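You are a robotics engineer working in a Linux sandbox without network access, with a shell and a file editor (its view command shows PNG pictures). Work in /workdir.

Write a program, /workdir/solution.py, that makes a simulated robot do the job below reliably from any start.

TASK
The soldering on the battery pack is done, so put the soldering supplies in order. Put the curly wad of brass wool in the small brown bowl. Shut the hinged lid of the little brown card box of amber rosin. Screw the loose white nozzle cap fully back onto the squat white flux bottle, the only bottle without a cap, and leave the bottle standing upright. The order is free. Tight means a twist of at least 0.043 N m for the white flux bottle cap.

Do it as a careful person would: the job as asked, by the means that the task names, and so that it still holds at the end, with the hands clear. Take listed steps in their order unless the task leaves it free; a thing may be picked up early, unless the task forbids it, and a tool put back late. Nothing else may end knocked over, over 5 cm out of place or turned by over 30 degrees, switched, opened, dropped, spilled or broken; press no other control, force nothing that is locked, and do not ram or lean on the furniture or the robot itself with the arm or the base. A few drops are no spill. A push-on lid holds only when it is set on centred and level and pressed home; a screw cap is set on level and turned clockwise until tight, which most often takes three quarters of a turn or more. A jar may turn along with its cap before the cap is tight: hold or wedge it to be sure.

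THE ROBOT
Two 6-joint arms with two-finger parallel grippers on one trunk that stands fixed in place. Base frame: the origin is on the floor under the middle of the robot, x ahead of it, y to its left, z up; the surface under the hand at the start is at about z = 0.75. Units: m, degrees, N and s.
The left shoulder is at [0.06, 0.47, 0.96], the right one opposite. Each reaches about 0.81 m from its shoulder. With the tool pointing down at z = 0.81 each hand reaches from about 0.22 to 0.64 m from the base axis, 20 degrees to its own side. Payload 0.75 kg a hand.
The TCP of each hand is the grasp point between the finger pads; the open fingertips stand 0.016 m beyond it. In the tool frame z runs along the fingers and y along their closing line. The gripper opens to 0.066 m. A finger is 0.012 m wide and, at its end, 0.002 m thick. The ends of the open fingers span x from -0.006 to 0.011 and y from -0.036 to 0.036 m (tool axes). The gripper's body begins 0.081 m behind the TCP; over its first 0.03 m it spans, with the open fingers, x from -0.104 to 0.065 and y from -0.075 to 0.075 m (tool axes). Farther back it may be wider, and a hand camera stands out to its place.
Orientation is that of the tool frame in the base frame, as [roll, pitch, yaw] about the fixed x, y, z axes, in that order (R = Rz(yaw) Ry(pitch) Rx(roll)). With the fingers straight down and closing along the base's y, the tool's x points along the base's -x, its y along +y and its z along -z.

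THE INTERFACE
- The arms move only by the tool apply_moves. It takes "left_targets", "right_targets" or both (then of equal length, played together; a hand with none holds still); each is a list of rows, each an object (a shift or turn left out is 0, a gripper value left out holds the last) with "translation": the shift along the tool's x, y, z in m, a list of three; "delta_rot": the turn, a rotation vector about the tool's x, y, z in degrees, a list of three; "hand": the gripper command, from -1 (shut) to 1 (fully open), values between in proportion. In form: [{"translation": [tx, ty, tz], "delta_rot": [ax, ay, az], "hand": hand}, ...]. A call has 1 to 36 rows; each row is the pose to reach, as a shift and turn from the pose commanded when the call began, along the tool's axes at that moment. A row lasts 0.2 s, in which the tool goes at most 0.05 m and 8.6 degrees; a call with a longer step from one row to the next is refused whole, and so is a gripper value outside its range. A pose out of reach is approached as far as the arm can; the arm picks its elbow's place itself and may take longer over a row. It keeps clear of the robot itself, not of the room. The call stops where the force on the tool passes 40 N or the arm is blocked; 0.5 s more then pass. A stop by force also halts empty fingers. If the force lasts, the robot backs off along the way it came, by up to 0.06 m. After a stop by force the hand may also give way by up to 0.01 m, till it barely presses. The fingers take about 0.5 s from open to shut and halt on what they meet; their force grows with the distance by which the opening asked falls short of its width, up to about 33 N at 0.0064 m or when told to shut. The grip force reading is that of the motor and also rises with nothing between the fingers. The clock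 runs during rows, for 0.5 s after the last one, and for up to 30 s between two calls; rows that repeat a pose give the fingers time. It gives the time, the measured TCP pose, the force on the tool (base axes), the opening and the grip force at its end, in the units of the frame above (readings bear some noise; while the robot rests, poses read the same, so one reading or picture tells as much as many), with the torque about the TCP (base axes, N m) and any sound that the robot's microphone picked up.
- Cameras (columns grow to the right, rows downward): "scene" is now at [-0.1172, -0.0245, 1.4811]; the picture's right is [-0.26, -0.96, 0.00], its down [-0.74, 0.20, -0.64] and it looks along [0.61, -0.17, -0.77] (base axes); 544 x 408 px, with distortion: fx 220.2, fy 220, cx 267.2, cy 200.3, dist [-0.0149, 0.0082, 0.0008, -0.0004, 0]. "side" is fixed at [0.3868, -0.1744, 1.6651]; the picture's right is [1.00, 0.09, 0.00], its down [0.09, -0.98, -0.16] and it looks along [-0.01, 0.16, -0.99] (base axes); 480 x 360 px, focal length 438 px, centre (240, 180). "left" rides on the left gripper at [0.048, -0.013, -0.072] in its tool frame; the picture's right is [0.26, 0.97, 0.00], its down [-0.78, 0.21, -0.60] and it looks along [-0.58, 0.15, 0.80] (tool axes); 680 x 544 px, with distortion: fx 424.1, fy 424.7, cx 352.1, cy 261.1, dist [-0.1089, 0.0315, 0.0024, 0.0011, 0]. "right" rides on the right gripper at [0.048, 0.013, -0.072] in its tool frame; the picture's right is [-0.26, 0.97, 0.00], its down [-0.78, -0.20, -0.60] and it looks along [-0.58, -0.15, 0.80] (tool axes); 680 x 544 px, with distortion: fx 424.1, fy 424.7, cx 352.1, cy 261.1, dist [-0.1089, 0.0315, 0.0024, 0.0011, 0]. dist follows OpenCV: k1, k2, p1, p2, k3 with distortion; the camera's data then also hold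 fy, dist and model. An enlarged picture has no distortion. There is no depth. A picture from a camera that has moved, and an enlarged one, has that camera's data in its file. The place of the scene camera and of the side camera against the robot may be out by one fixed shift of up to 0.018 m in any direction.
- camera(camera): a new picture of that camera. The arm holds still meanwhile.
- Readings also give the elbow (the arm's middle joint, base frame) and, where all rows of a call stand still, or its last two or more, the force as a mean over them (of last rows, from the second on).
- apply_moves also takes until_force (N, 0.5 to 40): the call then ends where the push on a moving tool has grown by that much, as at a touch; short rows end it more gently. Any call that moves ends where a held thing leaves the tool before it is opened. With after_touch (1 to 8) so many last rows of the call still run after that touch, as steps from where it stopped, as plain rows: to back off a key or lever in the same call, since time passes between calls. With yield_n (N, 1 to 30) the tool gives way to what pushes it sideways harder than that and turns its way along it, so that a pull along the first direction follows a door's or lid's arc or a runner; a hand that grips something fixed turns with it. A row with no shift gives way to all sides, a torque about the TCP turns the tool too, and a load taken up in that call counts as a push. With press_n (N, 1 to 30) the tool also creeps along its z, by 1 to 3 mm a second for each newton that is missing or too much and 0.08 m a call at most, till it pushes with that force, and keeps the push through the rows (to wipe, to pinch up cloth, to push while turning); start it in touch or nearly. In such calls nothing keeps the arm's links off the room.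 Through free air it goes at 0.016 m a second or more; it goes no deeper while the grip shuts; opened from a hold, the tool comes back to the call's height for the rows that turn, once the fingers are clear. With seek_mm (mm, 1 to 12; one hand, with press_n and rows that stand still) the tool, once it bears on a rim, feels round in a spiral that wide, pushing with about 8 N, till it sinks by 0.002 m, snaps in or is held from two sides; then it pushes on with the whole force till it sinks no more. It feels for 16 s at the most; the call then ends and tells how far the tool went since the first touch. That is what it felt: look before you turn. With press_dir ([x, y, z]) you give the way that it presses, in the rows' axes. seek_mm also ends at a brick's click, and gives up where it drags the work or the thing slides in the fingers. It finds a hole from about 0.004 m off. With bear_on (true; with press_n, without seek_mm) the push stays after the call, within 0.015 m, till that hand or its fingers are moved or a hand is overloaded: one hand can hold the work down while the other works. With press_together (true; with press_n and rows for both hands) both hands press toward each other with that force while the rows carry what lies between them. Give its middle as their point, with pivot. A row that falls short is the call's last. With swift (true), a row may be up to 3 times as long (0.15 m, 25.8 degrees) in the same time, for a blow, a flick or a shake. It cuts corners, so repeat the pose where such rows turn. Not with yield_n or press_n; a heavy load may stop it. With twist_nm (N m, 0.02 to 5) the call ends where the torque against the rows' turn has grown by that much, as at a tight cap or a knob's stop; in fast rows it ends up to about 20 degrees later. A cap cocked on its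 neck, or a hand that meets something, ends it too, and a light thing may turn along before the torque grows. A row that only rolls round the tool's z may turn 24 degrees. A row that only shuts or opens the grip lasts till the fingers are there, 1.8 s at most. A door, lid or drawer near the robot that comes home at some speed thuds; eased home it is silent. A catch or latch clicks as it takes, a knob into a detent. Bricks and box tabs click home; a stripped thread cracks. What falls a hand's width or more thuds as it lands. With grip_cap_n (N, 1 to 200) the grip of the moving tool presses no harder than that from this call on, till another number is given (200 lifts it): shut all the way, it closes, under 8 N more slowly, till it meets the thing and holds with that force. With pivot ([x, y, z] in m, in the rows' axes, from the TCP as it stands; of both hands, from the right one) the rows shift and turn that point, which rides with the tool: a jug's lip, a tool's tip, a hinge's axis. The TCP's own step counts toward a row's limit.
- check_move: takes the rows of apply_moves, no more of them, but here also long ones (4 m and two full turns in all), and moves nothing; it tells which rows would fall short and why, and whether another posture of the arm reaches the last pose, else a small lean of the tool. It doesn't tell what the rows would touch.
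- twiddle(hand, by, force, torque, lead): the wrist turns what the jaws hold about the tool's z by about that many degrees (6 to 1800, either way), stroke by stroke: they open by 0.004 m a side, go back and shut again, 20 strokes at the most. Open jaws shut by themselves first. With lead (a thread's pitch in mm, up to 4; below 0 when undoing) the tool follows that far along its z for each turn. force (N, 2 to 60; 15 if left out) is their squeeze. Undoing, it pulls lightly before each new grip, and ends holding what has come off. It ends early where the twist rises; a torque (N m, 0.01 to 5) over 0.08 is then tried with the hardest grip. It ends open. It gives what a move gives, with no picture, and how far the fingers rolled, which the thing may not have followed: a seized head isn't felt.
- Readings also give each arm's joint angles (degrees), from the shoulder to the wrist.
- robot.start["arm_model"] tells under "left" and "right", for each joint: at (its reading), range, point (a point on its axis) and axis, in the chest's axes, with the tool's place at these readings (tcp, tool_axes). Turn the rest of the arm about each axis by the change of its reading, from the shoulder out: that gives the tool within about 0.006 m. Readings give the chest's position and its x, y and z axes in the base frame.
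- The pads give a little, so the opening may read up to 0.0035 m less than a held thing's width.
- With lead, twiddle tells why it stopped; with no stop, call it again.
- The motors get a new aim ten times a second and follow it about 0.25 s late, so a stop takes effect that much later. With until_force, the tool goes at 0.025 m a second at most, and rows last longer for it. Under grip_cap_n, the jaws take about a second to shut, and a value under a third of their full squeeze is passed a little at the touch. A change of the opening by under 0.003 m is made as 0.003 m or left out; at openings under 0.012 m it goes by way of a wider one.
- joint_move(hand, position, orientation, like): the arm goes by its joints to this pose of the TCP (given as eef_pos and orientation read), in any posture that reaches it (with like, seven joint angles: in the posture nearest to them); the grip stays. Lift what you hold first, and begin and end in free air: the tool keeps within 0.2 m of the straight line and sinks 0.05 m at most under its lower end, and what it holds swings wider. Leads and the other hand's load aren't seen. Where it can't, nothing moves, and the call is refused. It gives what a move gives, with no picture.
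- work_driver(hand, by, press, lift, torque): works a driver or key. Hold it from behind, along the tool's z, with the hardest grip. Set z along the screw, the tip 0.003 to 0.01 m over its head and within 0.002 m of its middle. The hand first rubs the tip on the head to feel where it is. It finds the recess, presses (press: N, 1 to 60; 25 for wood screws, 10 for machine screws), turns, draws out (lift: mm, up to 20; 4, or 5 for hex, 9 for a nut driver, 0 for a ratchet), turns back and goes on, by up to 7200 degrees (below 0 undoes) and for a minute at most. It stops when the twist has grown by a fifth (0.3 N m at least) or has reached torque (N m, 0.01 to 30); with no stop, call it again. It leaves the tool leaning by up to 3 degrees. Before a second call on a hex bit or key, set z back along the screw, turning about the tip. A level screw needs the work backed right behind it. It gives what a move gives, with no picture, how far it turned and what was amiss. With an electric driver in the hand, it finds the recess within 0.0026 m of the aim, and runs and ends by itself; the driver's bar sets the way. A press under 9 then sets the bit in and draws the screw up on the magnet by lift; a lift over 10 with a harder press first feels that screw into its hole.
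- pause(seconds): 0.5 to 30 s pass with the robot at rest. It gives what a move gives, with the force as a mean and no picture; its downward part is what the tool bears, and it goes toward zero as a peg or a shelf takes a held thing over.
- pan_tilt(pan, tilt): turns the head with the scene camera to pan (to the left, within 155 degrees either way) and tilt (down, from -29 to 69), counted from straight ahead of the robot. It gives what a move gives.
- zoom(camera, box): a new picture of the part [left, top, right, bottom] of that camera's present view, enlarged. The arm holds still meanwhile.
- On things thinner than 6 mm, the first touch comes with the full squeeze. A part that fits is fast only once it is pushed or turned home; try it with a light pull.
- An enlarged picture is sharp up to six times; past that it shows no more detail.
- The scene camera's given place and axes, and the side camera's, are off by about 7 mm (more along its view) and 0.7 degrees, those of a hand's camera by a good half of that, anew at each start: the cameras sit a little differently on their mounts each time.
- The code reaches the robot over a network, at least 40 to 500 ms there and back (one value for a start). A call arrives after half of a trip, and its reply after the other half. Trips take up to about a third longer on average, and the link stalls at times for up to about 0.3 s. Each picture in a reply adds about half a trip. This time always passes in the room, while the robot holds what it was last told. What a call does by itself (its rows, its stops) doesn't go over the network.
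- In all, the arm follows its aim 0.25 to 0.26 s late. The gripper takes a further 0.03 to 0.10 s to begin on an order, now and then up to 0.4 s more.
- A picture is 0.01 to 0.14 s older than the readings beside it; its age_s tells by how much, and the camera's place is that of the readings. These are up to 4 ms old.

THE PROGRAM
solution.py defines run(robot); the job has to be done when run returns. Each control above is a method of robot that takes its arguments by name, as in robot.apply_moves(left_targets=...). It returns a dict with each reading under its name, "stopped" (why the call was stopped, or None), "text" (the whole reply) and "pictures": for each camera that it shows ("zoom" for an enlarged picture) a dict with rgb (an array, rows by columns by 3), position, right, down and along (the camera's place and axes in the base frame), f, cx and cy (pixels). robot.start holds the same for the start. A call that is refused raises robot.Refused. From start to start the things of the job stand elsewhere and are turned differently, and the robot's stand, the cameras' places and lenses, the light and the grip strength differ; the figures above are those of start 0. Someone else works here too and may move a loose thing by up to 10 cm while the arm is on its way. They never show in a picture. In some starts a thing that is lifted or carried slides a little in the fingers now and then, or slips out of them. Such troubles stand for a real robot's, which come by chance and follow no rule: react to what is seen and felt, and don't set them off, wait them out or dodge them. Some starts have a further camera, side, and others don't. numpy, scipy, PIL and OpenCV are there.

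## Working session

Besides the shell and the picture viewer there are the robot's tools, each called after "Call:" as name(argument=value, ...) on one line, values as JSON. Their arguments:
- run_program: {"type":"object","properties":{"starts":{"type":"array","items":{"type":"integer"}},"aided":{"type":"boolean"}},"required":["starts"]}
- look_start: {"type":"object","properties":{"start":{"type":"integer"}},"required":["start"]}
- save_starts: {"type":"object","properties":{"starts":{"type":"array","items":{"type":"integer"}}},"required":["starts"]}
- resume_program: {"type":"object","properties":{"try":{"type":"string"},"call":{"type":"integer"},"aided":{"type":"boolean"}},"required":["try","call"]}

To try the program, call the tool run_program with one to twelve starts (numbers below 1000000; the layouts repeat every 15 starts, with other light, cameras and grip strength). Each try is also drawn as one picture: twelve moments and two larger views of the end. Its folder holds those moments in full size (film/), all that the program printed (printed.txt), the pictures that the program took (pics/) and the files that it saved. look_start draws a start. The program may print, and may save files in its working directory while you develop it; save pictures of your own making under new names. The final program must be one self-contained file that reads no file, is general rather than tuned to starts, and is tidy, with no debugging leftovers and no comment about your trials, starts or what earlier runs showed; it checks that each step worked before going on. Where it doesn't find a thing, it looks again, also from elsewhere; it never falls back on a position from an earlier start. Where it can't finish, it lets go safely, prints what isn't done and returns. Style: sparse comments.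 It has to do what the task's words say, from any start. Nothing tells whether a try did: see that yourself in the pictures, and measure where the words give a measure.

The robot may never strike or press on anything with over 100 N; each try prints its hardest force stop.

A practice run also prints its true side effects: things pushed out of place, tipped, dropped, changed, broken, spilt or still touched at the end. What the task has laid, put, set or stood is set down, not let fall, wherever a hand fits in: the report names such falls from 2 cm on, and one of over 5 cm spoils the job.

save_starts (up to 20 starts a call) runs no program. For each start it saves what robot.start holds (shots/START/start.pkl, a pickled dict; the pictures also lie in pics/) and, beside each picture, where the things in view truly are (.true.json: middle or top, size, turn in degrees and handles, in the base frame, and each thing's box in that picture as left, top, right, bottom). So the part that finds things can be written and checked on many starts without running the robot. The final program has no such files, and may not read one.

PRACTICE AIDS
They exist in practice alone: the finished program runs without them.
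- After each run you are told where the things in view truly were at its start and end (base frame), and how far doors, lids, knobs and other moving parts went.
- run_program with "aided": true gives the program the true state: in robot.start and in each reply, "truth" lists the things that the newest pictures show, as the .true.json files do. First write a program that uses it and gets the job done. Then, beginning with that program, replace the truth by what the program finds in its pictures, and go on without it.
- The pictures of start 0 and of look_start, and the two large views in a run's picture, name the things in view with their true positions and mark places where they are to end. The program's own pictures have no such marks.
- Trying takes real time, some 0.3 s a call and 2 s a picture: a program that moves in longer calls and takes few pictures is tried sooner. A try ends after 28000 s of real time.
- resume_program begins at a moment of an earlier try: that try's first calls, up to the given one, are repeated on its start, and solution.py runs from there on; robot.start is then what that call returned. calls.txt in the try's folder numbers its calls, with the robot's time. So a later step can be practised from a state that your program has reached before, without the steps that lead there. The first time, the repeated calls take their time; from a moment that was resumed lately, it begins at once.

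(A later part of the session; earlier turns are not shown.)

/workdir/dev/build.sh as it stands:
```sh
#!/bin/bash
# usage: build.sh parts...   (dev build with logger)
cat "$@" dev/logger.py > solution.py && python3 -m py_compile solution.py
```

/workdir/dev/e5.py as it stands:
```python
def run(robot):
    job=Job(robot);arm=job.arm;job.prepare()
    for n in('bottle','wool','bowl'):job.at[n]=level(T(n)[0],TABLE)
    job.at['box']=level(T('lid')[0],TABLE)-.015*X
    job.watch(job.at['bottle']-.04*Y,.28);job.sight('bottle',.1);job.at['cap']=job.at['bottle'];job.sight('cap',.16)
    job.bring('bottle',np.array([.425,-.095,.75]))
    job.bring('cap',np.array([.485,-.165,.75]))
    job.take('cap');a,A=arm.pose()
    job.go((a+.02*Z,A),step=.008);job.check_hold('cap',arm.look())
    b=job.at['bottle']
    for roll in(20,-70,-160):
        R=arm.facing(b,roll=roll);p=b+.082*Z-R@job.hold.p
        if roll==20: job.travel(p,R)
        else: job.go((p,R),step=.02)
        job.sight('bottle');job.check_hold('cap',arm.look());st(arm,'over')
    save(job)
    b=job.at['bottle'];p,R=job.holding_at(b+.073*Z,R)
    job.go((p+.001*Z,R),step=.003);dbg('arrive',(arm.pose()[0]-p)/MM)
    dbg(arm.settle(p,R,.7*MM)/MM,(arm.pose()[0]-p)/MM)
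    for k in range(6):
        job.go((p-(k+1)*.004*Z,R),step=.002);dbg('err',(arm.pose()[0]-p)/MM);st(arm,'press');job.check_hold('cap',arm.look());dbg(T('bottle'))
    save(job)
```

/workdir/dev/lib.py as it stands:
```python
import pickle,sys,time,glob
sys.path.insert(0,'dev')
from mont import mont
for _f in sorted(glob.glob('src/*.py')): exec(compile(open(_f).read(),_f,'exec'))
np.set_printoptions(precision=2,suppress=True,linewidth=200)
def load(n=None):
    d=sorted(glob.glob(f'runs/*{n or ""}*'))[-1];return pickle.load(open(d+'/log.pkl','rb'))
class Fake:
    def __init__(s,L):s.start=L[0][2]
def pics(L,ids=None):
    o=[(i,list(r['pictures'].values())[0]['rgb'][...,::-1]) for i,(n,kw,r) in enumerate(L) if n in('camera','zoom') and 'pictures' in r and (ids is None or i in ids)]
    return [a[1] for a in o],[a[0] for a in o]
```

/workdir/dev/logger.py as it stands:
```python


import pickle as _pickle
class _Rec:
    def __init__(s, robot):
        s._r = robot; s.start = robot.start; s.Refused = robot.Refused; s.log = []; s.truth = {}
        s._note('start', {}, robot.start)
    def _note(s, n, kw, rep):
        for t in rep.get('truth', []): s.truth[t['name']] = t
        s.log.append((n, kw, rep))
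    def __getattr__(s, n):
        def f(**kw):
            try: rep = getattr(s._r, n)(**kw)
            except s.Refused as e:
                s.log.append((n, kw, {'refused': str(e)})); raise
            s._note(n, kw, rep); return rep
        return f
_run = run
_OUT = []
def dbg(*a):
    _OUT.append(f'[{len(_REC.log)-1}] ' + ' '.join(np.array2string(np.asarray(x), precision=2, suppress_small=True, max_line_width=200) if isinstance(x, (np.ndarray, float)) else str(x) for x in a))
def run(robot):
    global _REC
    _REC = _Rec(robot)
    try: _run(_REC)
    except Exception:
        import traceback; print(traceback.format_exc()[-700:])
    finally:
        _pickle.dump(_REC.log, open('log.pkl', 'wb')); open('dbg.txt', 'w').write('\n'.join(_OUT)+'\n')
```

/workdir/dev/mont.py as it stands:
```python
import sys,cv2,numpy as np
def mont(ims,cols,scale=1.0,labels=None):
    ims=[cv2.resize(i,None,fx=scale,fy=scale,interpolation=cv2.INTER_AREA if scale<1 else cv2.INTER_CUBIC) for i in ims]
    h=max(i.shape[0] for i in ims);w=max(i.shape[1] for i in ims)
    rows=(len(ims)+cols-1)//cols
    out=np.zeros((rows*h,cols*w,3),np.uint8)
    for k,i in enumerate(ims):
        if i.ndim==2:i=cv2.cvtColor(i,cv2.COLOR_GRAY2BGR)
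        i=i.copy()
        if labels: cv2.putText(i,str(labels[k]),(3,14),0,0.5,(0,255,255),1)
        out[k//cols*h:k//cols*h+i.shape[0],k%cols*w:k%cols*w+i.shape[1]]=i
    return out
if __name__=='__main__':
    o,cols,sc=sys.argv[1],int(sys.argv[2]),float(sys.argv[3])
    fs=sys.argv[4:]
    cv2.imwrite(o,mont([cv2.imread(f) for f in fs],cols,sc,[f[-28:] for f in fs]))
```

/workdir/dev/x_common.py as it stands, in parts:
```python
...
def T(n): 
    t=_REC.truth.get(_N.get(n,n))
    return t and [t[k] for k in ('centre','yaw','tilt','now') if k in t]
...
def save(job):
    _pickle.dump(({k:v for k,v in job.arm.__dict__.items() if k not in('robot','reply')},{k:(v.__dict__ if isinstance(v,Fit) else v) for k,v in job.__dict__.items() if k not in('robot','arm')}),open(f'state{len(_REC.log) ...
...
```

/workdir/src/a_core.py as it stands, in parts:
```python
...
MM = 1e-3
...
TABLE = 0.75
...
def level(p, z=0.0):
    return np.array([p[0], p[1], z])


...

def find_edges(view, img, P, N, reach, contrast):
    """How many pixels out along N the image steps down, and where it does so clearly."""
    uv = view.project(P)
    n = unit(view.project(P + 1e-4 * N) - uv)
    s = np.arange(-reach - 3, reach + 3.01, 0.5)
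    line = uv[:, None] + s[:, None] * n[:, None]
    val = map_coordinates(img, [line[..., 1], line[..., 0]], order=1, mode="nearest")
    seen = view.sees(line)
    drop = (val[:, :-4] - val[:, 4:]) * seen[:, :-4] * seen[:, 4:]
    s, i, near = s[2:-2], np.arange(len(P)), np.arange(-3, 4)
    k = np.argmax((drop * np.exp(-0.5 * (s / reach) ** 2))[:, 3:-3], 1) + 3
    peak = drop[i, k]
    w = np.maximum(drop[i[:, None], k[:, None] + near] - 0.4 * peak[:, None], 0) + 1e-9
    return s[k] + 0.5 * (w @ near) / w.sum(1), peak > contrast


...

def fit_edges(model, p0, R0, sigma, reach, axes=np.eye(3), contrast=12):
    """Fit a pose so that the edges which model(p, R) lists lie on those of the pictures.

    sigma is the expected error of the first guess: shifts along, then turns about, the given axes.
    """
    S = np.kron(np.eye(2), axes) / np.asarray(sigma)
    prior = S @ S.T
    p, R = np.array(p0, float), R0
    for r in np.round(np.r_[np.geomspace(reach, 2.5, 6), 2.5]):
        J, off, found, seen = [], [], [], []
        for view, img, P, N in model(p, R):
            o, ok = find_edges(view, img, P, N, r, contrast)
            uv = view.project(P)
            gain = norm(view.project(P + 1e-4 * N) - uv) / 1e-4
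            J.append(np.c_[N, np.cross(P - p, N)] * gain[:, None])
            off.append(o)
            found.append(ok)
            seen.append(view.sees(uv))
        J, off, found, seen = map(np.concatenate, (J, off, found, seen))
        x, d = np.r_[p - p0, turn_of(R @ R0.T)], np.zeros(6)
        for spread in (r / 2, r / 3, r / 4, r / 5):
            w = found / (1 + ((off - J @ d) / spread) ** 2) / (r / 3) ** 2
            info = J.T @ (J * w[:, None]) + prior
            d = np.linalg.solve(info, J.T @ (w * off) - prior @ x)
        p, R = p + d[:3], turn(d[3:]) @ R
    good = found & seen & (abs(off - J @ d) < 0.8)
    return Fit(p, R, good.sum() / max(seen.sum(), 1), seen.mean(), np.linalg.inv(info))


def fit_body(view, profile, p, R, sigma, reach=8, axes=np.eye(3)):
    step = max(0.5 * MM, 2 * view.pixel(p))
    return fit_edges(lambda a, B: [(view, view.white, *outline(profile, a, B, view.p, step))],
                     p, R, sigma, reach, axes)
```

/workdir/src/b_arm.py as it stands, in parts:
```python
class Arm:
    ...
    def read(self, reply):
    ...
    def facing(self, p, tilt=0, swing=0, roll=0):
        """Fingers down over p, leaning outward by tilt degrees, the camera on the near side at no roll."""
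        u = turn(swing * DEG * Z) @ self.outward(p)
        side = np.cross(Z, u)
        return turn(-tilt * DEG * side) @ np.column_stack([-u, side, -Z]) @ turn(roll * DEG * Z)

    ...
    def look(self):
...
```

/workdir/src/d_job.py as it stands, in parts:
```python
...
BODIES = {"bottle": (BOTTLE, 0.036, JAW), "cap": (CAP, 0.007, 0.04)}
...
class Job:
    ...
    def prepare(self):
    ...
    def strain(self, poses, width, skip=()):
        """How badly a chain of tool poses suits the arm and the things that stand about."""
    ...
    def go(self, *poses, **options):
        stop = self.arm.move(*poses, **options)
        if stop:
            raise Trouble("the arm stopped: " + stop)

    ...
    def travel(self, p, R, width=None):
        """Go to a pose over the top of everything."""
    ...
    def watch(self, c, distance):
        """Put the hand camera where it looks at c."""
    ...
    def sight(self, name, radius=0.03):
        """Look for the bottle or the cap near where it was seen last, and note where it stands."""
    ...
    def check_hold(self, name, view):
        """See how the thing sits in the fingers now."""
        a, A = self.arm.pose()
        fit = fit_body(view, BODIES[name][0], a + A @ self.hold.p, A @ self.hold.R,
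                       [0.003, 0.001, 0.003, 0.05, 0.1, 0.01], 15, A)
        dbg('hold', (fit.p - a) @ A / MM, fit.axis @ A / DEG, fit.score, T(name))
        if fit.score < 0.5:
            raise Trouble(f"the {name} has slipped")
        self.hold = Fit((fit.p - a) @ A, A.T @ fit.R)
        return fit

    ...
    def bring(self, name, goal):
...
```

Call:
run_program(starts=[0], aided=true)

```text
start 0: the program ran to its end; ended at 78 s after 65 calls; force stops 0; side effects: flux bottle/cap is still touched; picture: runs/009_start0/film.png
truly, at the start (base frame, m): brass wool wad middle [0.479, -0.039, 0.758], turned 97.0 degrees; brown scrap bowl middle [0.516, -0.245, 0.764], turned -114.0 degrees; rosin box lid middle [0.469, 0.07, 0.779], turned to 110.0 degrees (shut 0.0, open 140.0); white flux bottle middle [0.567, -0.031, 0.785], turned 132.0 degrees; red balance wire middle [0.281, 0.131, 0.798]; white balance wire middle [0.272, 0.115, 0.797]; yellow balance wire middle [0.278, 0.14, 0.795]; red power lead middle [0.225, 0.112, 0.79]; bare battery pack middle [0.297, 0.124, 0.773], turned -106.0 degrees; work lamp head middle [0.512, 0.243, 0.919], turned to -0.0 degrees (shut -35.0, open 35.0); grey power lead middle [0.359, 0.191, 0.779]; iron switch middle [0.304, -0.115, 0.773], turned to -12.0 degrees (shut -12.0, open 12.0); solder wire middle [0.413, 0.192, 0.78]; combination pliers middle [0.352, -0.251, 0.758], turned -90.0 degrees; soldering iron middle [0.328, -0.067, 0.76], turned -118.0 degrees; pliers handle middle [0.324, -0.273, 0.758], turned to 0.0 degrees (shut 0.0, open 32.0)
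truly, at the end (base frame, m): brass wool wad middle [0.479, -0.039, 0.758], turned 97.0 degrees; brown scrap bowl middle [0.516, -0.245, 0.764], turned -114.0 degrees; rosin box lid middle [0.469, 0.07, 0.779], turned to 110.0 degrees (shut 0.0, open 140.0); white flux bottle middle [0.429, -0.094, 0.785], turned 142.0 degrees; white flux bottle cap middle [0.431, -0.096, 0.847], turned -89.0 degrees; soldering iron middle [0.328, -0.067, 0.76], turned -118.0 degrees; iron switch middle [0.304, -0.115, 0.773], turned to -12.0 degrees (shut -12.0, open 12.0); rosin box middle [0.45, 0.07, 0.757], turned -90.0 degrees; combination pliers middle [0.352, -0.251, 0.758], turned -90.0 degrees; pliers handle middle [0.324, -0.273, 0.758], turned to 0.0 degrees (shut 0.0, open 32.0); plywood slat middle [0.559, 0.094, 0.752], turned -90.0 degrees; red test probe middle [0.564, 0.093, 0.759], turned -94.0 degrees; bare battery pack middle [0.297, 0.124, 0.773], turned -106.0 degrees; white balance wire middle [0.272, 0.115, 0.797]; red balance wire middle [0.281, 0.131, 0.798]; glue gun trigger middle [0.694, -0.038, 0.763], turned to -0.0 degrees (shut 0.0, open 20.0)
truly, parts that move: rosin box lid turns from 0 (shut) to 140 (open) degrees: 110 at the start, 110 to 110 on the way, 110 at the end; work lamp head turns from -35 (shut) to 35 (open) degrees: -0 at the start, -0 to -0 on the way, -0 at the end; iron switch turns from -12 (shut) to 12 (open) degrees: -12 at the start, -12 to -12 on the way, -12 at the end; pliers handle turns from 0 (shut) to 32 (open) degrees: 0 at the start, 0 to 0 on the way, 0 at the end; tweezers leg turns from 0 (shut) to 5 (open) degrees: -0 at the start, -0 to -0 on the way, -0 at the end; glue gun trigger turns from 0 (shut) to 20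 (open) degrees: -0 at the start, -0 to -0 on the way, -0 at the end
Traceback (most recent call last):
  File "solution.py", line 740, in run
    try: _run(_REC)
         ~~~~^^^^^^
  File "solution.py", line 708, in run
    job.sight('bottle');job.check_hold('cap',arm.look());st(arm,'over')
                        ~~~~~~~~~~~~~~^^^^^^^^^^^^^^^^^^
  File "solution.py", line 652, in check_hold
    raise Trouble(f"the {name} has slipped")
<run_path>.Trouble: the cap has slipped
```

```bash
cd /workdir; tail -n +24 $(ls -d runs/*|tail -1)/dbg.txt
```

```text
[47] best 0. [ 35.64  43.29  70.05   0.31  65.81 -90.13]
[50] sight cap [ 485.61 -163.94  749.82] [-0.95 -0.07 -0.18] 1. 1. [[0.489, -0.165, 0.768], -78.0, 0]
[52] sight cap [ 485.32 -163.99  749.85] [-0.29 -0.04 -0.15] 0.96 1. [[0.489, -0.165, 0.768], -78.0, 0]
[52] arrive [0.01 0.35 4.58]
[53] settled [-0.4   0.35 -0.51]
[54] sight cap [ 485.36 -163.94  750.03] [0.04 0.05 0.03] 0.98 1. [[0.489, -0.165, 0.768], -78.0, 0]
[58] hold [ 0.73 -0.21 19.07] [ -0.2   -0.05 -57.3 ] 0.86 [[0.492, -0.164, 0.791], -78.0, 1]
[61] sight bottle [427.22 -94.2  750.24] [-0.22 -0.08  0.24] 0.83 0.93 [[0.429, -0.094, 0.785], 142.0, 0]
[62] hold [ 0.56 -0.32 20.58] [ -0.75   0.19 -57.29] 0.79 [[0.43, -0.093, 0.851], -179.0, 0]
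[62] over p [429.32 -93.1  852.68] q5 19.74 lead [ 0.07 -0.45 -0.44  0.06 -0.76 -0.04] F [-13.6, -13.1, 0.9] Mz 0.05 w 0.0203 11.6 
[64] sight bottle [425.68 -92.97 750.06] [-1.54  1.23  0.06] 0.82 0.85 [[0.429, -0.094, 0.785], 142.0, 0]
[65] hold [-4.69 -1.79 27.3 ] [ -1.75  -0.76 -57.26] 0.42 [[0.431, -0.096, 0.847], -89.0, 1]
```

```bash
cd /workdir; python3 - <<'E'
exec(open('dev/lib.py').read())
L=load();ims,ii=pics(L,[58,62,65]);cv2.imwrite('view/a.png',mont([i[20:370,220:460] for i in ims],3,2.2,ii))
E
```

```text
(no output)
```

View /workdir/view/a.png

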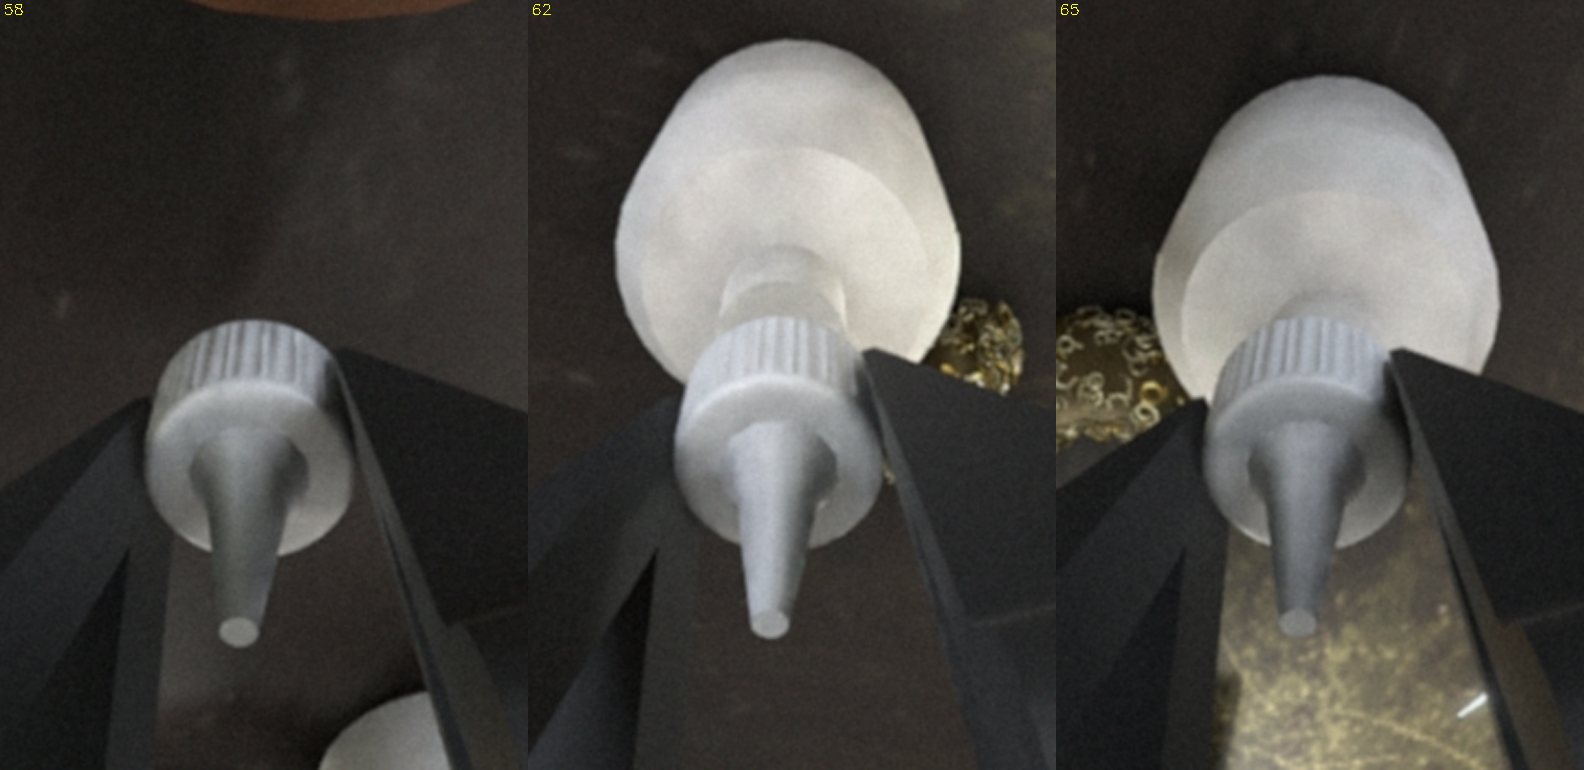

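```bash
cd /workdir; python3 - <<'E'
s=open('/workdir/src/a_core.py').read()
s=s.replace('''def find_edges(view, img, P, N, reach, contrast):
    """How many pixels out along N the image steps down, and where it does so clearly."""''','''def find_edges(view, img, P, N, reach, contrast, either):
    """How many pixels out along N the image steps down (or either way), and where it does so clearly."""''')
s=s.replace('''    s, i, near = s[2:-2]''','''    drop = abs(drop) if either else drop
    s, i, near = s[2:-2]''')
s=s.replace("axes=np.eye(3), contrast=12):","axes=np.eye(3), either=0, contrast=9):")
s=s.replace("""turns about, the given axes.
""","""turns about, the given axes.
    Edges are bright inside; once the search is no wider than either, dark ones count as well.
""")
s=s.replace("find_edges(view, img, P, N, r, contrast)\n","find_edges(view, img, P, N, r, contrast, r <= either)\n")
s=s.replace("sigma, reach=8, axes=np.eye(3)):","sigma, reach=8, axes=np.eye(3), either=3):").replace("p, R, sigma, reach, axes)\n","p, R, sigma, reach, axes, either)\n")
open('/workdir/src/a_core.py','w').write(s)
s=open('/workdir/src/d_job.py').read()
s=s.replace('''        fit = fit_body(view, BODIES[name][0], a + A @ self.hold.p, A @ self.hold.R,
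                       [0.003, 0.001, 0.003, 0.05, 0.1, 0.01], 15, A)
''','''        for reach in (4, 12, 30):
            fit = fit_body(view, BODIES[name][0], a + A @ self.hold.p, A @ self.hold.R,
                           np.r_[0.2 * MM, 0.05 * MM, 0.2 * MM, 0.003, 0.008, 0.001] * reach, reach, A, reach)
            if fit.score > 0.65:
                break
''')
open('/workdir/src/d_job.py','w').write(s)
E
sed -i 's/    job.take(.cap.);a,A=arm.pose()/    save(job);job.take("cap");a,A=arm.pose()/; s/    b=job.at\[.bottle.\]$/    b=job.at["bottle"];save(job)/' dev/e5.py
dev/build.sh src/*.py dev/x_common.py dev/e5.py
```

```text
(no output)
```

Call:
run_program(starts=[0], aided=true)

```text
start 0: the program ran to its end; ended at 95 s after 80 calls; force stops 0; side effects: flux bottle/cap tipped; flux bottle/cap is still touched; picture: runs/010_start0/film.png
truly, at the start (base frame, m): brass wool wad middle [0.479, -0.039, 0.758], turned 97.0 degrees; brown scrap bowl middle [0.516, -0.245, 0.764], turned -114.0 degrees; rosin box lid middle [0.469, 0.07, 0.779], turned to 110.0 degrees (shut 0.0, open 140.0); white flux bottle middle [0.567, -0.031, 0.785], turned 132.0 degrees; red balance wire middle [0.281, 0.131, 0.798]; white balance wire middle [0.272, 0.115, 0.797]; yellow balance wire middle [0.278, 0.14, 0.795]; red power lead middle [0.225, 0.112, 0.79]; bare battery pack middle [0.297, 0.124, 0.773], turned -106.0 degrees; work lamp head middle [0.512, 0.243, 0.919], turned to -0.0 degrees (shut -35.0, open 35.0); grey power lead middle [0.359, 0.191, 0.779]; iron switch middle [0.304, -0.115, 0.773], turned to -12.0 degrees (shut -12.0, open 12.0); solder wire middle [0.413, 0.192, 0.78]; combination pliers middle [0.352, -0.251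, 0.758], turned -90.0 degrees; soldering iron middle [0.328, -0.067, 0.76], turned -118.0 degrees; pliers handle middle [0.324, -0.273, 0.758], turned to 0.0 degrees (shut 0.0, open 32.0)
truly, at the end (base frame, m): brass wool wad middle [0.479, -0.039, 0.758], turned 97.0 degrees; brown scrap bowl middle [0.516, -0.245, 0.764], turned -114.0 degrees; rosin box lid middle [0.469, 0.07, 0.779], turned to 110.0 degrees (shut 0.0, open 140.0); white flux bottle middle [0.427, -0.094, 0.785], turned 146.0 degrees; white flux bottle cap middle [0.438, -0.089, 0.829], turned -6.0 degrees; soldering iron middle [0.328, -0.067, 0.76], turned -118.0 degrees; iron switch middle [0.304, -0.115, 0.773], turned to -12.0 degrees (shut -12.0, open 12.0); rosin box middle [0.45, 0.07, 0.757], turned -90.0 degrees; combination pliers middle [0.352, -0.251, 0.758], turned -90.0 degrees; pliers handle middle [0.324, -0.273, 0.758], turned to 0.0 degrees (shut 0.0, open 32.0); plywood slat middle [0.559, 0.094, 0.752], turned -90.0 degrees; red test probe middle [0.564, 0.093, 0.759], turned -94.0 degrees; bare battery pack middle [0.297, 0.124, 0.773], turned -106.0 degrees; white balance wire middle [0.272, 0.115, 0.797]; red balance wire middle [0.281, 0.131, 0.798]; glue gun trigger middle [0.694, -0.038, 0.763], turned to -0.0 degrees (shut 0.0, open 20.0)
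truly, parts that move: rosin box lid turns from 0 (shut) to 140 (open) degrees: 110 at the start, 110 to 110 on the way, 110 at the end; work lamp head turns from -35 (shut) to 35 (open) degrees: -0 at the start, -0 to -0 on the way, -0 at the end; iron switch turns from -12 (shut) to 12 (open) degrees: -12 at the start, -12 to -12 on the way, -12 at the end; pliers handle turns from 0 (shut) to 32 (open) degrees: 0 at the start, 0 to 0 on the way, 0 at the end; tweezers leg turns from 0 (shut) to 5 (open) degrees: -0 at the start, -0 to -0 on the way, -0 at the end; glue gun trigger turns from 0 (shut) to 20 (open) degrees: -0 at the start, -0 to -0 on the way, -0 at the end
Traceback (most recent call last):
  File "solution.py", line 745, in run
    try: _run(_REC)
         ~~~~^^^^^^
  File "solution.py", line 719, in run
    job.go((p-(k+1)*.004*Z,R),step=.002);dbg('err',(arm.pose()[0]-p)/MM);st(arm,'press');job.check_hold('cap',arm.look());dbg(T('bottle'))
                                                                                         ~~~~~~~~~~~~~~^^^^^^^^^^^^^^^^^^
  File "solution.py", line 657, in check_hold
    raise Trouble(f"the {name} has slipped")
<run_path>.Trouble: the cap has slipped
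```

```bash
cd /workdir; tail -n +29 $(ls -d runs/*|tail -1)/dbg.txt
```

```text
[51] settled [ 0.19 -0.19 -0.42]
[52] sight cap [ 485.23 -164.87  750.04] [ 0.13 -0.01  0.04] 0.97 1. [[0.489, -0.166, 0.768], -78.0, 0]
[56] hold [-0.29 -0.16 18.53] [  0.13  -0.19 -57.3 ] 0.88 [[0.492, -0.163, 0.792], -78.0, 1]
[56] saved
[59] sight bottle [426.14 -95.31 750.35] [-1.07 -0.69  0.35] 0.84 0.92 [[0.428, -0.095, 0.785], 146.0, 0]
[60] hold [-0.28 -0.2  18.57] [  0.05  -0.14 -57.3 ] 0.94 [[0.429, -0.094, 0.852], -178.0, 1]
[60] over p [427.83 -93.85 851.65] q5 19.82 lead [ 0.03 -0.42 -0.58  0.06 -0.61  0.04] F [-12.4, -13.3, 1.5] Mz -0.01 w 0.0203 11.6 
[62] sight bottle [424.91 -93.89 749.82] [-1.23  1.42 -0.18] 0.8 0.88 [[0.428, -0.095, 0.785], 146.0, 0]
[63] hold [-0.3  -0.18 17.7 ] [  5.63   1.34 -57.  ] 0.62 [[0.431, -0.096, 0.85], -88.0, 0]
[63] over p [427.56 -95.33 849.13] q5 -69.9 lead [-0.01 -1.99 -0.28  0.03  0.15 -0.46] F [6.3, 7.5, -2.3] Mz -0.02 w 0.0203 11.9 
[65] sight bottle [425.13 -95.59 750.2 ] [ 0.22 -1.71  0.2 ] 0.79 0.86 [[0.428, -0.095, 0.785], 146.0, 0]
[66] hold [-0.52 -0.22 18.01] [  5.01   1.09 -57.07] 0.71 [[0.432, -0.091, 0.853], 2.0, 0]
[66] over p [429.16 -92.7  852.86] q5 -160.26 lead [-0.03 -1.04 -0.37 -0.09 -0.11 -0.16] F [2.8, 3.2, 1.8] Mz -0.02 w 0.0203 11.5 
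[66] saved
[67] arrive [0.09 0.49 2.77]
[68] 0.41 [-0.32  0.28  0.37]
[69] err [ 0.46  1.18 -3.95]
[69] press p [424.59 -94.76 837.04] q5 -157.62 lead [-0.16 -0.3  -0.08  0.19  0.22 -0.14] F [7.8, 9.1, 8.6] Mz -0.04 w 0.0203 11.5 
[70] hold [-1.01 -0.3  18.34] [  4.46   0.37 -57.12] 0.68 [[0.428, -0.093, 0.838], 1.0, 1]
[70] [[0.428, -0.095, 0.785], 146.0, 0]
[71] err [ 0.56  0.98 -3.85]
[71] press p [424.69 -94.96 837.14] q5 -157.49 lead [-0.12  0.01 -0.45  0.1  -0.01  0.07] F [-8.3, -9.9, 5.6] Mz -0.02 w 0.0203 11.4 
[72] hold [-1.13 -0.28 18.42] [  4.72   0.23 -57.1 ] 0.68 [[0.429, -0.093, 0.838], 1.0, 1]
[72] [[0.428, -0.095, 0.785], 146.0, 0]
[73] err [ 1.95  1.79 -4.97]
[73] press p [426.08 -94.15 836.02] q5 -157.58 lead [-0.02  0.4   0.02  0.06 -0.1   0.08] F [5.0, 4.5, 12.0] Mz -0.05 w 0.0203 12.4 
[74] hold [-1.98 -0.27 17.7 ] [ 10.85  -0.05 -56.26] 0.8 [[0.431, -0.092, 0.837], 1.0, 5]
[74] [[0.428, -0.095, 0.785], 146.0, 0]
[75] err [ 3.34  2.7  -5.58]
[75] press p [427.47 -93.24 835.41] q5 -157.52 lead [ 0.04  0.71 -0.17  0.11  0.13  0.14] F [-5.6, -6.7, 11.2] Mz 0.04 w 0.0203 11.9 
[76] hold [-2.28 -0.25 17.18] [ 13.67  -0.26 -55.64] 0.73 [[0.432, -0.091, 0.837], 1.0, 8]
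[76] [[0.429, -0.094, 0.785], 146.0, 0]
[77] err [ 4.24  3.71 -6.1 ]
[77] press p [428.37 -92.23 834.89] q5 -157.56 lead [ 0.03  1.04 -0.03  0.2   0.24  0.19] F [2.1, 2.0, 14.2] Mz -0.04 w 0.0203 12.7 
[78] hold [-9.31 -3.77 24.66] [ 17.12   9.85 -53.78] 0.66 [[0.434, -0.089, 0.836], 1.0, 12]
[78] [[0.429, -0.094, 0.785], 146.0, 0]
[79] err [  4.03   2.4  -13.39]
[79] press p [428.16 -93.54 827.6 ] q5 -157.39 lead [ 0.1   0.76 -0.18  0.22  0.36  0.07] F [-0.8, -1.5, 10.8] Mz 0. w 0.02 13.9 
[80] hold [-6.29 -3.21 24.36] [ -3.24   6.86 -56.79] 0.41 [[0.438, -0.089, 0.829], -6.0, 41]
```

```bash
cd /workdir; cat > dev/e6.py <<'E'
def run(robot):
    job=Job(robot);arm=job.arm;job.prepare()
    for n in('bottle','wool','bowl'):job.at[n]=level(T(n)[0],TABLE)
    job.at['box']=level(T('lid')[0],TABLE)-.015*X
    job.watch(job.at['bottle']-.04*Y,.28);job.sight('bottle',.1);job.at['cap']=job.at['bottle'];job.sight('cap',.16)
    job.bring('bottle',np.array([.42,-.105,.75]))
    job.bring('cap',np.array([.495,-.175,.75]))
    V=[]
    for n,h in(('cap',.026),('bottle',.098),('bottle',.14)):
        b=job.at[n]
        for roll in(-150,-90,-30,30,90,150):
            R=arm.facing(b,roll=roll);p=b+h*Z
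            if job.strain([(p,R)],.045,[n])>10: continue
            job.travel(p+.015*Z,R,width=.045);job.go((p,R),step=.005);arm.look();V.append((n,len(_REC.log)-1,T(n)))
    job.V=V;save(job)
E
dev/build.sh src/*.py dev/x_common.py dev/e6.py
```

```text
(no output)
```

Call:
run_program(starts=[0,1,3], aided=true)

```text
start 0: the program ran to its end; ended at 163 s after 112 calls; force stops 0; side effects: none; picture: runs/011_start0/film.png
truly, at the start (base frame, m): brass wool wad middle [0.479, -0.039, 0.758], turned 97.0 degrees; brown scrap bowl middle [0.516, -0.245, 0.764], turned -114.0 degrees; rosin box lid middle [0.469, 0.07, 0.779], turned to 110.0 degrees (shut 0.0, open 140.0); white flux bottle middle [0.567, -0.031, 0.785], turned 132.0 degrees; red balance wire middle [0.281, 0.131, 0.798]; white balance wire middle [0.272, 0.115, 0.797]; yellow balance wire middle [0.278, 0.14, 0.795]; red power lead middle [0.225, 0.112, 0.79]; bare battery pack middle [0.297, 0.124, 0.773], turned -106.0 degrees; work lamp head middle [0.512, 0.243, 0.919], turned to -0.0 degrees (shut -35.0, open 35.0); grey power lead middle [0.359, 0.191, 0.779]; iron switch middle [0.304, -0.115, 0.773], turned to -12.0 degrees (shut -12.0, open 12.0); solder wire middle [0.413, 0.192, 0.78]; combination pliers middle [0.352, -0.251, 0.758], turned -90.0 degrees; soldering iron middle [0.328, -0.067, 0.76], turned -118.0 degrees; pliers handle middle [0.324, -0.273, 0.758], turned to 0.0 degrees (shut 0.0, open 32.0)
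truly, at the end (base frame, m): brass wool wad middle [0.479, -0.039, 0.758], turned 97.0 degrees; brown scrap bowl middle [0.516, -0.245, 0.764], turned -114.0 degrees; rosin box lid middle [0.469, 0.07, 0.779], turned to 110.0 degrees (shut 0.0, open 140.0); white flux bottle middle [0.424, -0.105, 0.785], turned 141.0 degrees; white flux bottle cap middle [0.5, -0.175, 0.768], turned -79.0 degrees; iron switch middle [0.304, -0.115, 0.773], turned to -12.0 degrees (shut -12.0, open 12.0); soldering iron middle [0.328, -0.067, 0.76], turned -118.0 degrees; combination pliers middle [0.352, -0.251, 0.758], turned -90.0 degrees; rosin box middle [0.45, 0.07, 0.757], turned -90.0 degrees; pliers handle middle [0.324, -0.273, 0.758], turned to 0.0 degrees (shut 0.0, open 32.0); plywood slat middle [0.559, 0.094, 0.752], turned -90.0 degrees; red test probe middle [0.564, 0.093, 0.759], turned -94.0 degrees; white balance wire middle [0.272, 0.115, 0.797]; bare battery pack middle [0.297, 0.124, 0.773], turned -106.0 degrees; red balance wire middle [0.281, 0.131, 0.798]; yellow balance wire middle [0.278, 0.14, 0.795]
truly, parts that move: rosin box lid turns from 0 (shut) to 140 (open) degrees: 110 at the start, 110 to 110 on the way, 110 at the end; work lamp head turns from -35 (shut) to 35 (open) degrees: -0 at the start, -0 to -0 on the way, -0 at the end; iron switch turns from -12 (shut) to 12 (open) degrees: -12 at the start, -12 to -12 on the way, -12 at the end; pliers handle turns from 0 (shut) to 32 (open) degrees: 0 at the start, 0 to 0 on the way, 0 at the end; tweezers leg turns from 0 (shut) to 5 (open) degrees: -0 at the start, -0 to -0 on the way, -0 at the end; glue gun trigger turns from 0 (shut) to 20 (open) degrees: -0 at the start, -0 to -0 on the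 way, -0 at the end

start 1: the program ran to its end; ended at 32 s after 23 calls; force stops 0; side effects: none; picture: runs/011_start1/film.png
truly, at the start (base frame, m): brass wool wad middle [0.482, -0.034, 0.758], turned 9.0 degrees; brown scrap bowl middle [0.54, -0.311, 0.764], turned 156.0 degrees; rosin box lid middle [0.469, 0.07, 0.779], turned to 110.0 degrees (shut 0.0, open 140.0); white flux bottle middle [0.555, -0.043, 0.785], turned 172.0 degrees; red balance wire middle [0.281, 0.131, 0.798]; white balance wire middle [0.272, 0.115, 0.797]; yellow balance wire middle [0.278, 0.14, 0.795]; bare battery pack middle [0.297, 0.124, 0.773], turned -106.0 degrees; grey power lead middle [0.359, 0.191, 0.779]; work lamp head middle [0.512, 0.243, 0.919], turned to -0.0 degrees (shut -35.0, open 35.0); red power lead middle [0.225, 0.112, 0.79]; solder wire middle [0.413, 0.192, 0.78]; solder spool middle [0.425, 0.19, 0.763], turned -90.0 degrees; pink wire offcut middle [0.371, 0.2, 0.751]; rosin box middle [0.45, 0.07, 0.757], turned -90.0 degrees; steel tweezers middle [0.287, 0.251, 0.754], turned -69.0 degrees
truly, at the end (base frame, m): brass wool wad middle [0.482, -0.034, 0.758], turned 9.0 degrees; brown scrap bowl middle [0.54, -0.311, 0.764], turned 156.0 degrees; rosin box lid middle [0.469, 0.07, 0.779], turned to 110.0 degrees (shut 0.0, open 140.0); white flux bottle middle [0.554, -0.045, 0.785], turned 157.0 degrees; white flux bottle cap middle [0.54, -0.115, 0.768], turned -90.0 degrees; glue gun trigger middle [0.694, -0.038, 0.763], turned to -0.0 degrees (shut 0.0, open 20.0); plywood slat middle [0.559, 0.094, 0.752], turned -90.0 degrees; red test probe middle [0.564, 0.093, 0.759], turned -94.0 degrees; glue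 gun middle [0.693, -0.033, 0.763], turned -98.0 degrees; rosin box middle [0.45, 0.07, 0.757], turned -90.0 degrees; case screw middle [0.649, 0.079, 0.756], turned 94.0 degrees; case screw middle [0.647, 0.086, 0.756], turned 93.0 degrees; case screw middle [0.647, 0.094, 0.756], turned 100.0 degrees; screw tin middle [0.628, 0.114, 0.765], turned -86.0 degrees; case screw middle [0.647, 0.101, 0.756], turned 94.0 degrees; case screw middle [0.645, 0.109, 0.756], turned -81.0 degrees
truly, parts that move: rosin box lid turns from 0 (shut) to 140 (open) degrees: 110 at the start, 110 to 110 on the way, 110 at the end; work lamp head turns from -35 (shut) to 35 (open) degrees: -0 at the start, -0 to -0 on the way, -0 at the end; iron switch turns from -12 (shut) to 12 (open) degrees: -12 at the start, -12 to -12 on the way, -12 at the end; pliers handle turns from 0 (shut) to 32 (open) degrees: 0 at the start, 0 to 0 on the way, 0 at the end; tweezers leg turns from 0 (shut) to 5 (open) degrees: -0 at the start, -0 to -0 on the way, -0 at the end; glue gun trigger turns from 0 (shut) to 20 (open) degrees: -0 at the start, -0 to -0 on the way, -0 at the end
Traceback (most recent call last):
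  File "solution.py", line 738, in run
    try: _run(_REC)
         ~~~~^^^^^^
  File "solution.py", line 704, in run
    job.bring('bottle',np.array([.42,-.105,.75]))
    ~~~~~~~~~^^^^^^^^^^^^^^^^^^^^^^^^^^^^^^^^^^^^
  File "solution.py", line 673, in bring
    self.go(self.holding_at(goal + lift, R), self.holding_at(goal + 0.012 * Z, R))
    ~~~~~~~^^^^^^^^^^^^^^^^^^^^^^^^^^^^^^^^^^^^^^^^^^^^^^^^^^^^^^^^^^^^^^^^^^^^^^^
  File "solution.py", line 562, in go
    raise Trouble("the arm stopped: " + stop)
<run_path>.Trouble: the arm stopped: stopped in row 1 (right hand): the held thing left the tool; the commanded pose is now the measured one

start 3: the program ran to its end; ended at 182 s after 122 calls; force stops 0; side effects: none; picture: runs/011_start3/film.png
truly, at the start (base frame, m): brass wool wad middle [0.469, -0.04, 0.758], turned -77.0 degrees; brown scrap bowl middle [0.565, -0.246, 0.764], turned -45.0 degrees; rosin box lid middle [0.469, 0.07, 0.779], turned to 110.0 degrees (shut 0.0, open 140.0); white flux bottle middle [0.557, -0.043, 0.785], turned 173.0 degrees; iron switch middle [0.304, -0.115, 0.773], turned to -12.0 degrees (shut -12.0, open 12.0); soldering iron middle [0.328, -0.067, 0.76], turned -118.0 degrees; combination pliers middle [0.352, -0.251, 0.758], turned -90.0 degrees; red balance wire middle [0.281, 0.131, 0.798]; white balance wire middle [0.272, 0.115, 0.797]; pliers handle middle [0.325, -0.273, 0.758], turned to 0.0 degrees (shut 0.0, open 32.0); yellow balance wire middle [0.278, 0.14, 0.795]; red power lead middle [0.225, 0.112, 0.79]; bare battery pack middle [0.297, 0.124, 0.773], turned -106.0 degrees; work lamp head middle [0.512, 0.244, 0.919], turned to -0.0 degrees (shut -35.0, open 35.0); grey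 power lead middle [0.359, 0.191, 0.779]; solder wire middle [0.413, 0.192, 0.78]
truly, at the end (base frame, m): brass wool wad middle [0.469, -0.04, 0.758], turned -77.0 degrees; brown scrap bowl middle [0.565, -0.246, 0.764], turned -45.0 degrees; rosin box lid middle [0.469, 0.07, 0.779], turned to 110.0 degrees (shut 0.0, open 140.0); white flux bottle middle [0.422, -0.107, 0.785], turned 173.0 degrees; white flux bottle cap middle [0.499, -0.176, 0.768], turned -93.0 degrees; iron switch middle [0.304, -0.115, 0.773], turned to -12.0 degrees (shut -12.0, open 12.0); soldering iron middle [0.328, -0.067, 0.76], turned -118.0 degrees; combination pliers middle [0.352, -0.251, 0.758], turned -90.0 degrees; rosin box middle [0.45, 0.07, 0.757], turned -90.0 degrees; pliers handle middle [0.325, -0.273, 0.758], turned to 0.0 degrees (shut 0.0, open 32.0); plywood slat middle [0.559, 0.094, 0.752], turned -90.0 degrees; red test probe middle [0.564, 0.093, 0.759], turned -94.0 degrees; white balance wire middle [0.272, 0.115, 0.797]; bare battery pack middle [0.297, 0.124, 0.773], turned -106.0 degrees; red balance wire middle [0.281, 0.131, 0.798]; work lamp head middle [0.512, 0.244, 0.919], turned to -0.0 degrees (shut -35.0, open 35.0)
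truly, parts that move: rosin box lid turns from 0 (shut) to 140 (open) degrees: 110 at the start, 110 to 110 on the way, 110 at the end; iron switch turns from -12 (shut) to 12 (open) degrees: -12 at the start, -12 to -12 on the way, -12 at the end; pliers handle turns from 0 (shut) to 32 (open) degrees: 0 at the start, 0 to 0 on the way, 0 at the end; work lamp head turns from -35 (shut) to 35 (open) degrees: -0 at the start, -0 to -0 on the way, -0 at the end; tweezers leg turns from 0 (shut) to 5 (open) degrees: -0 at the start, -0 to -0 on the way, -0 at the end; glue gun trigger turns from 0 (shut) to 20 (open) degrees: -0 at the start, -0 to -0 on the way, -0 at the end
```

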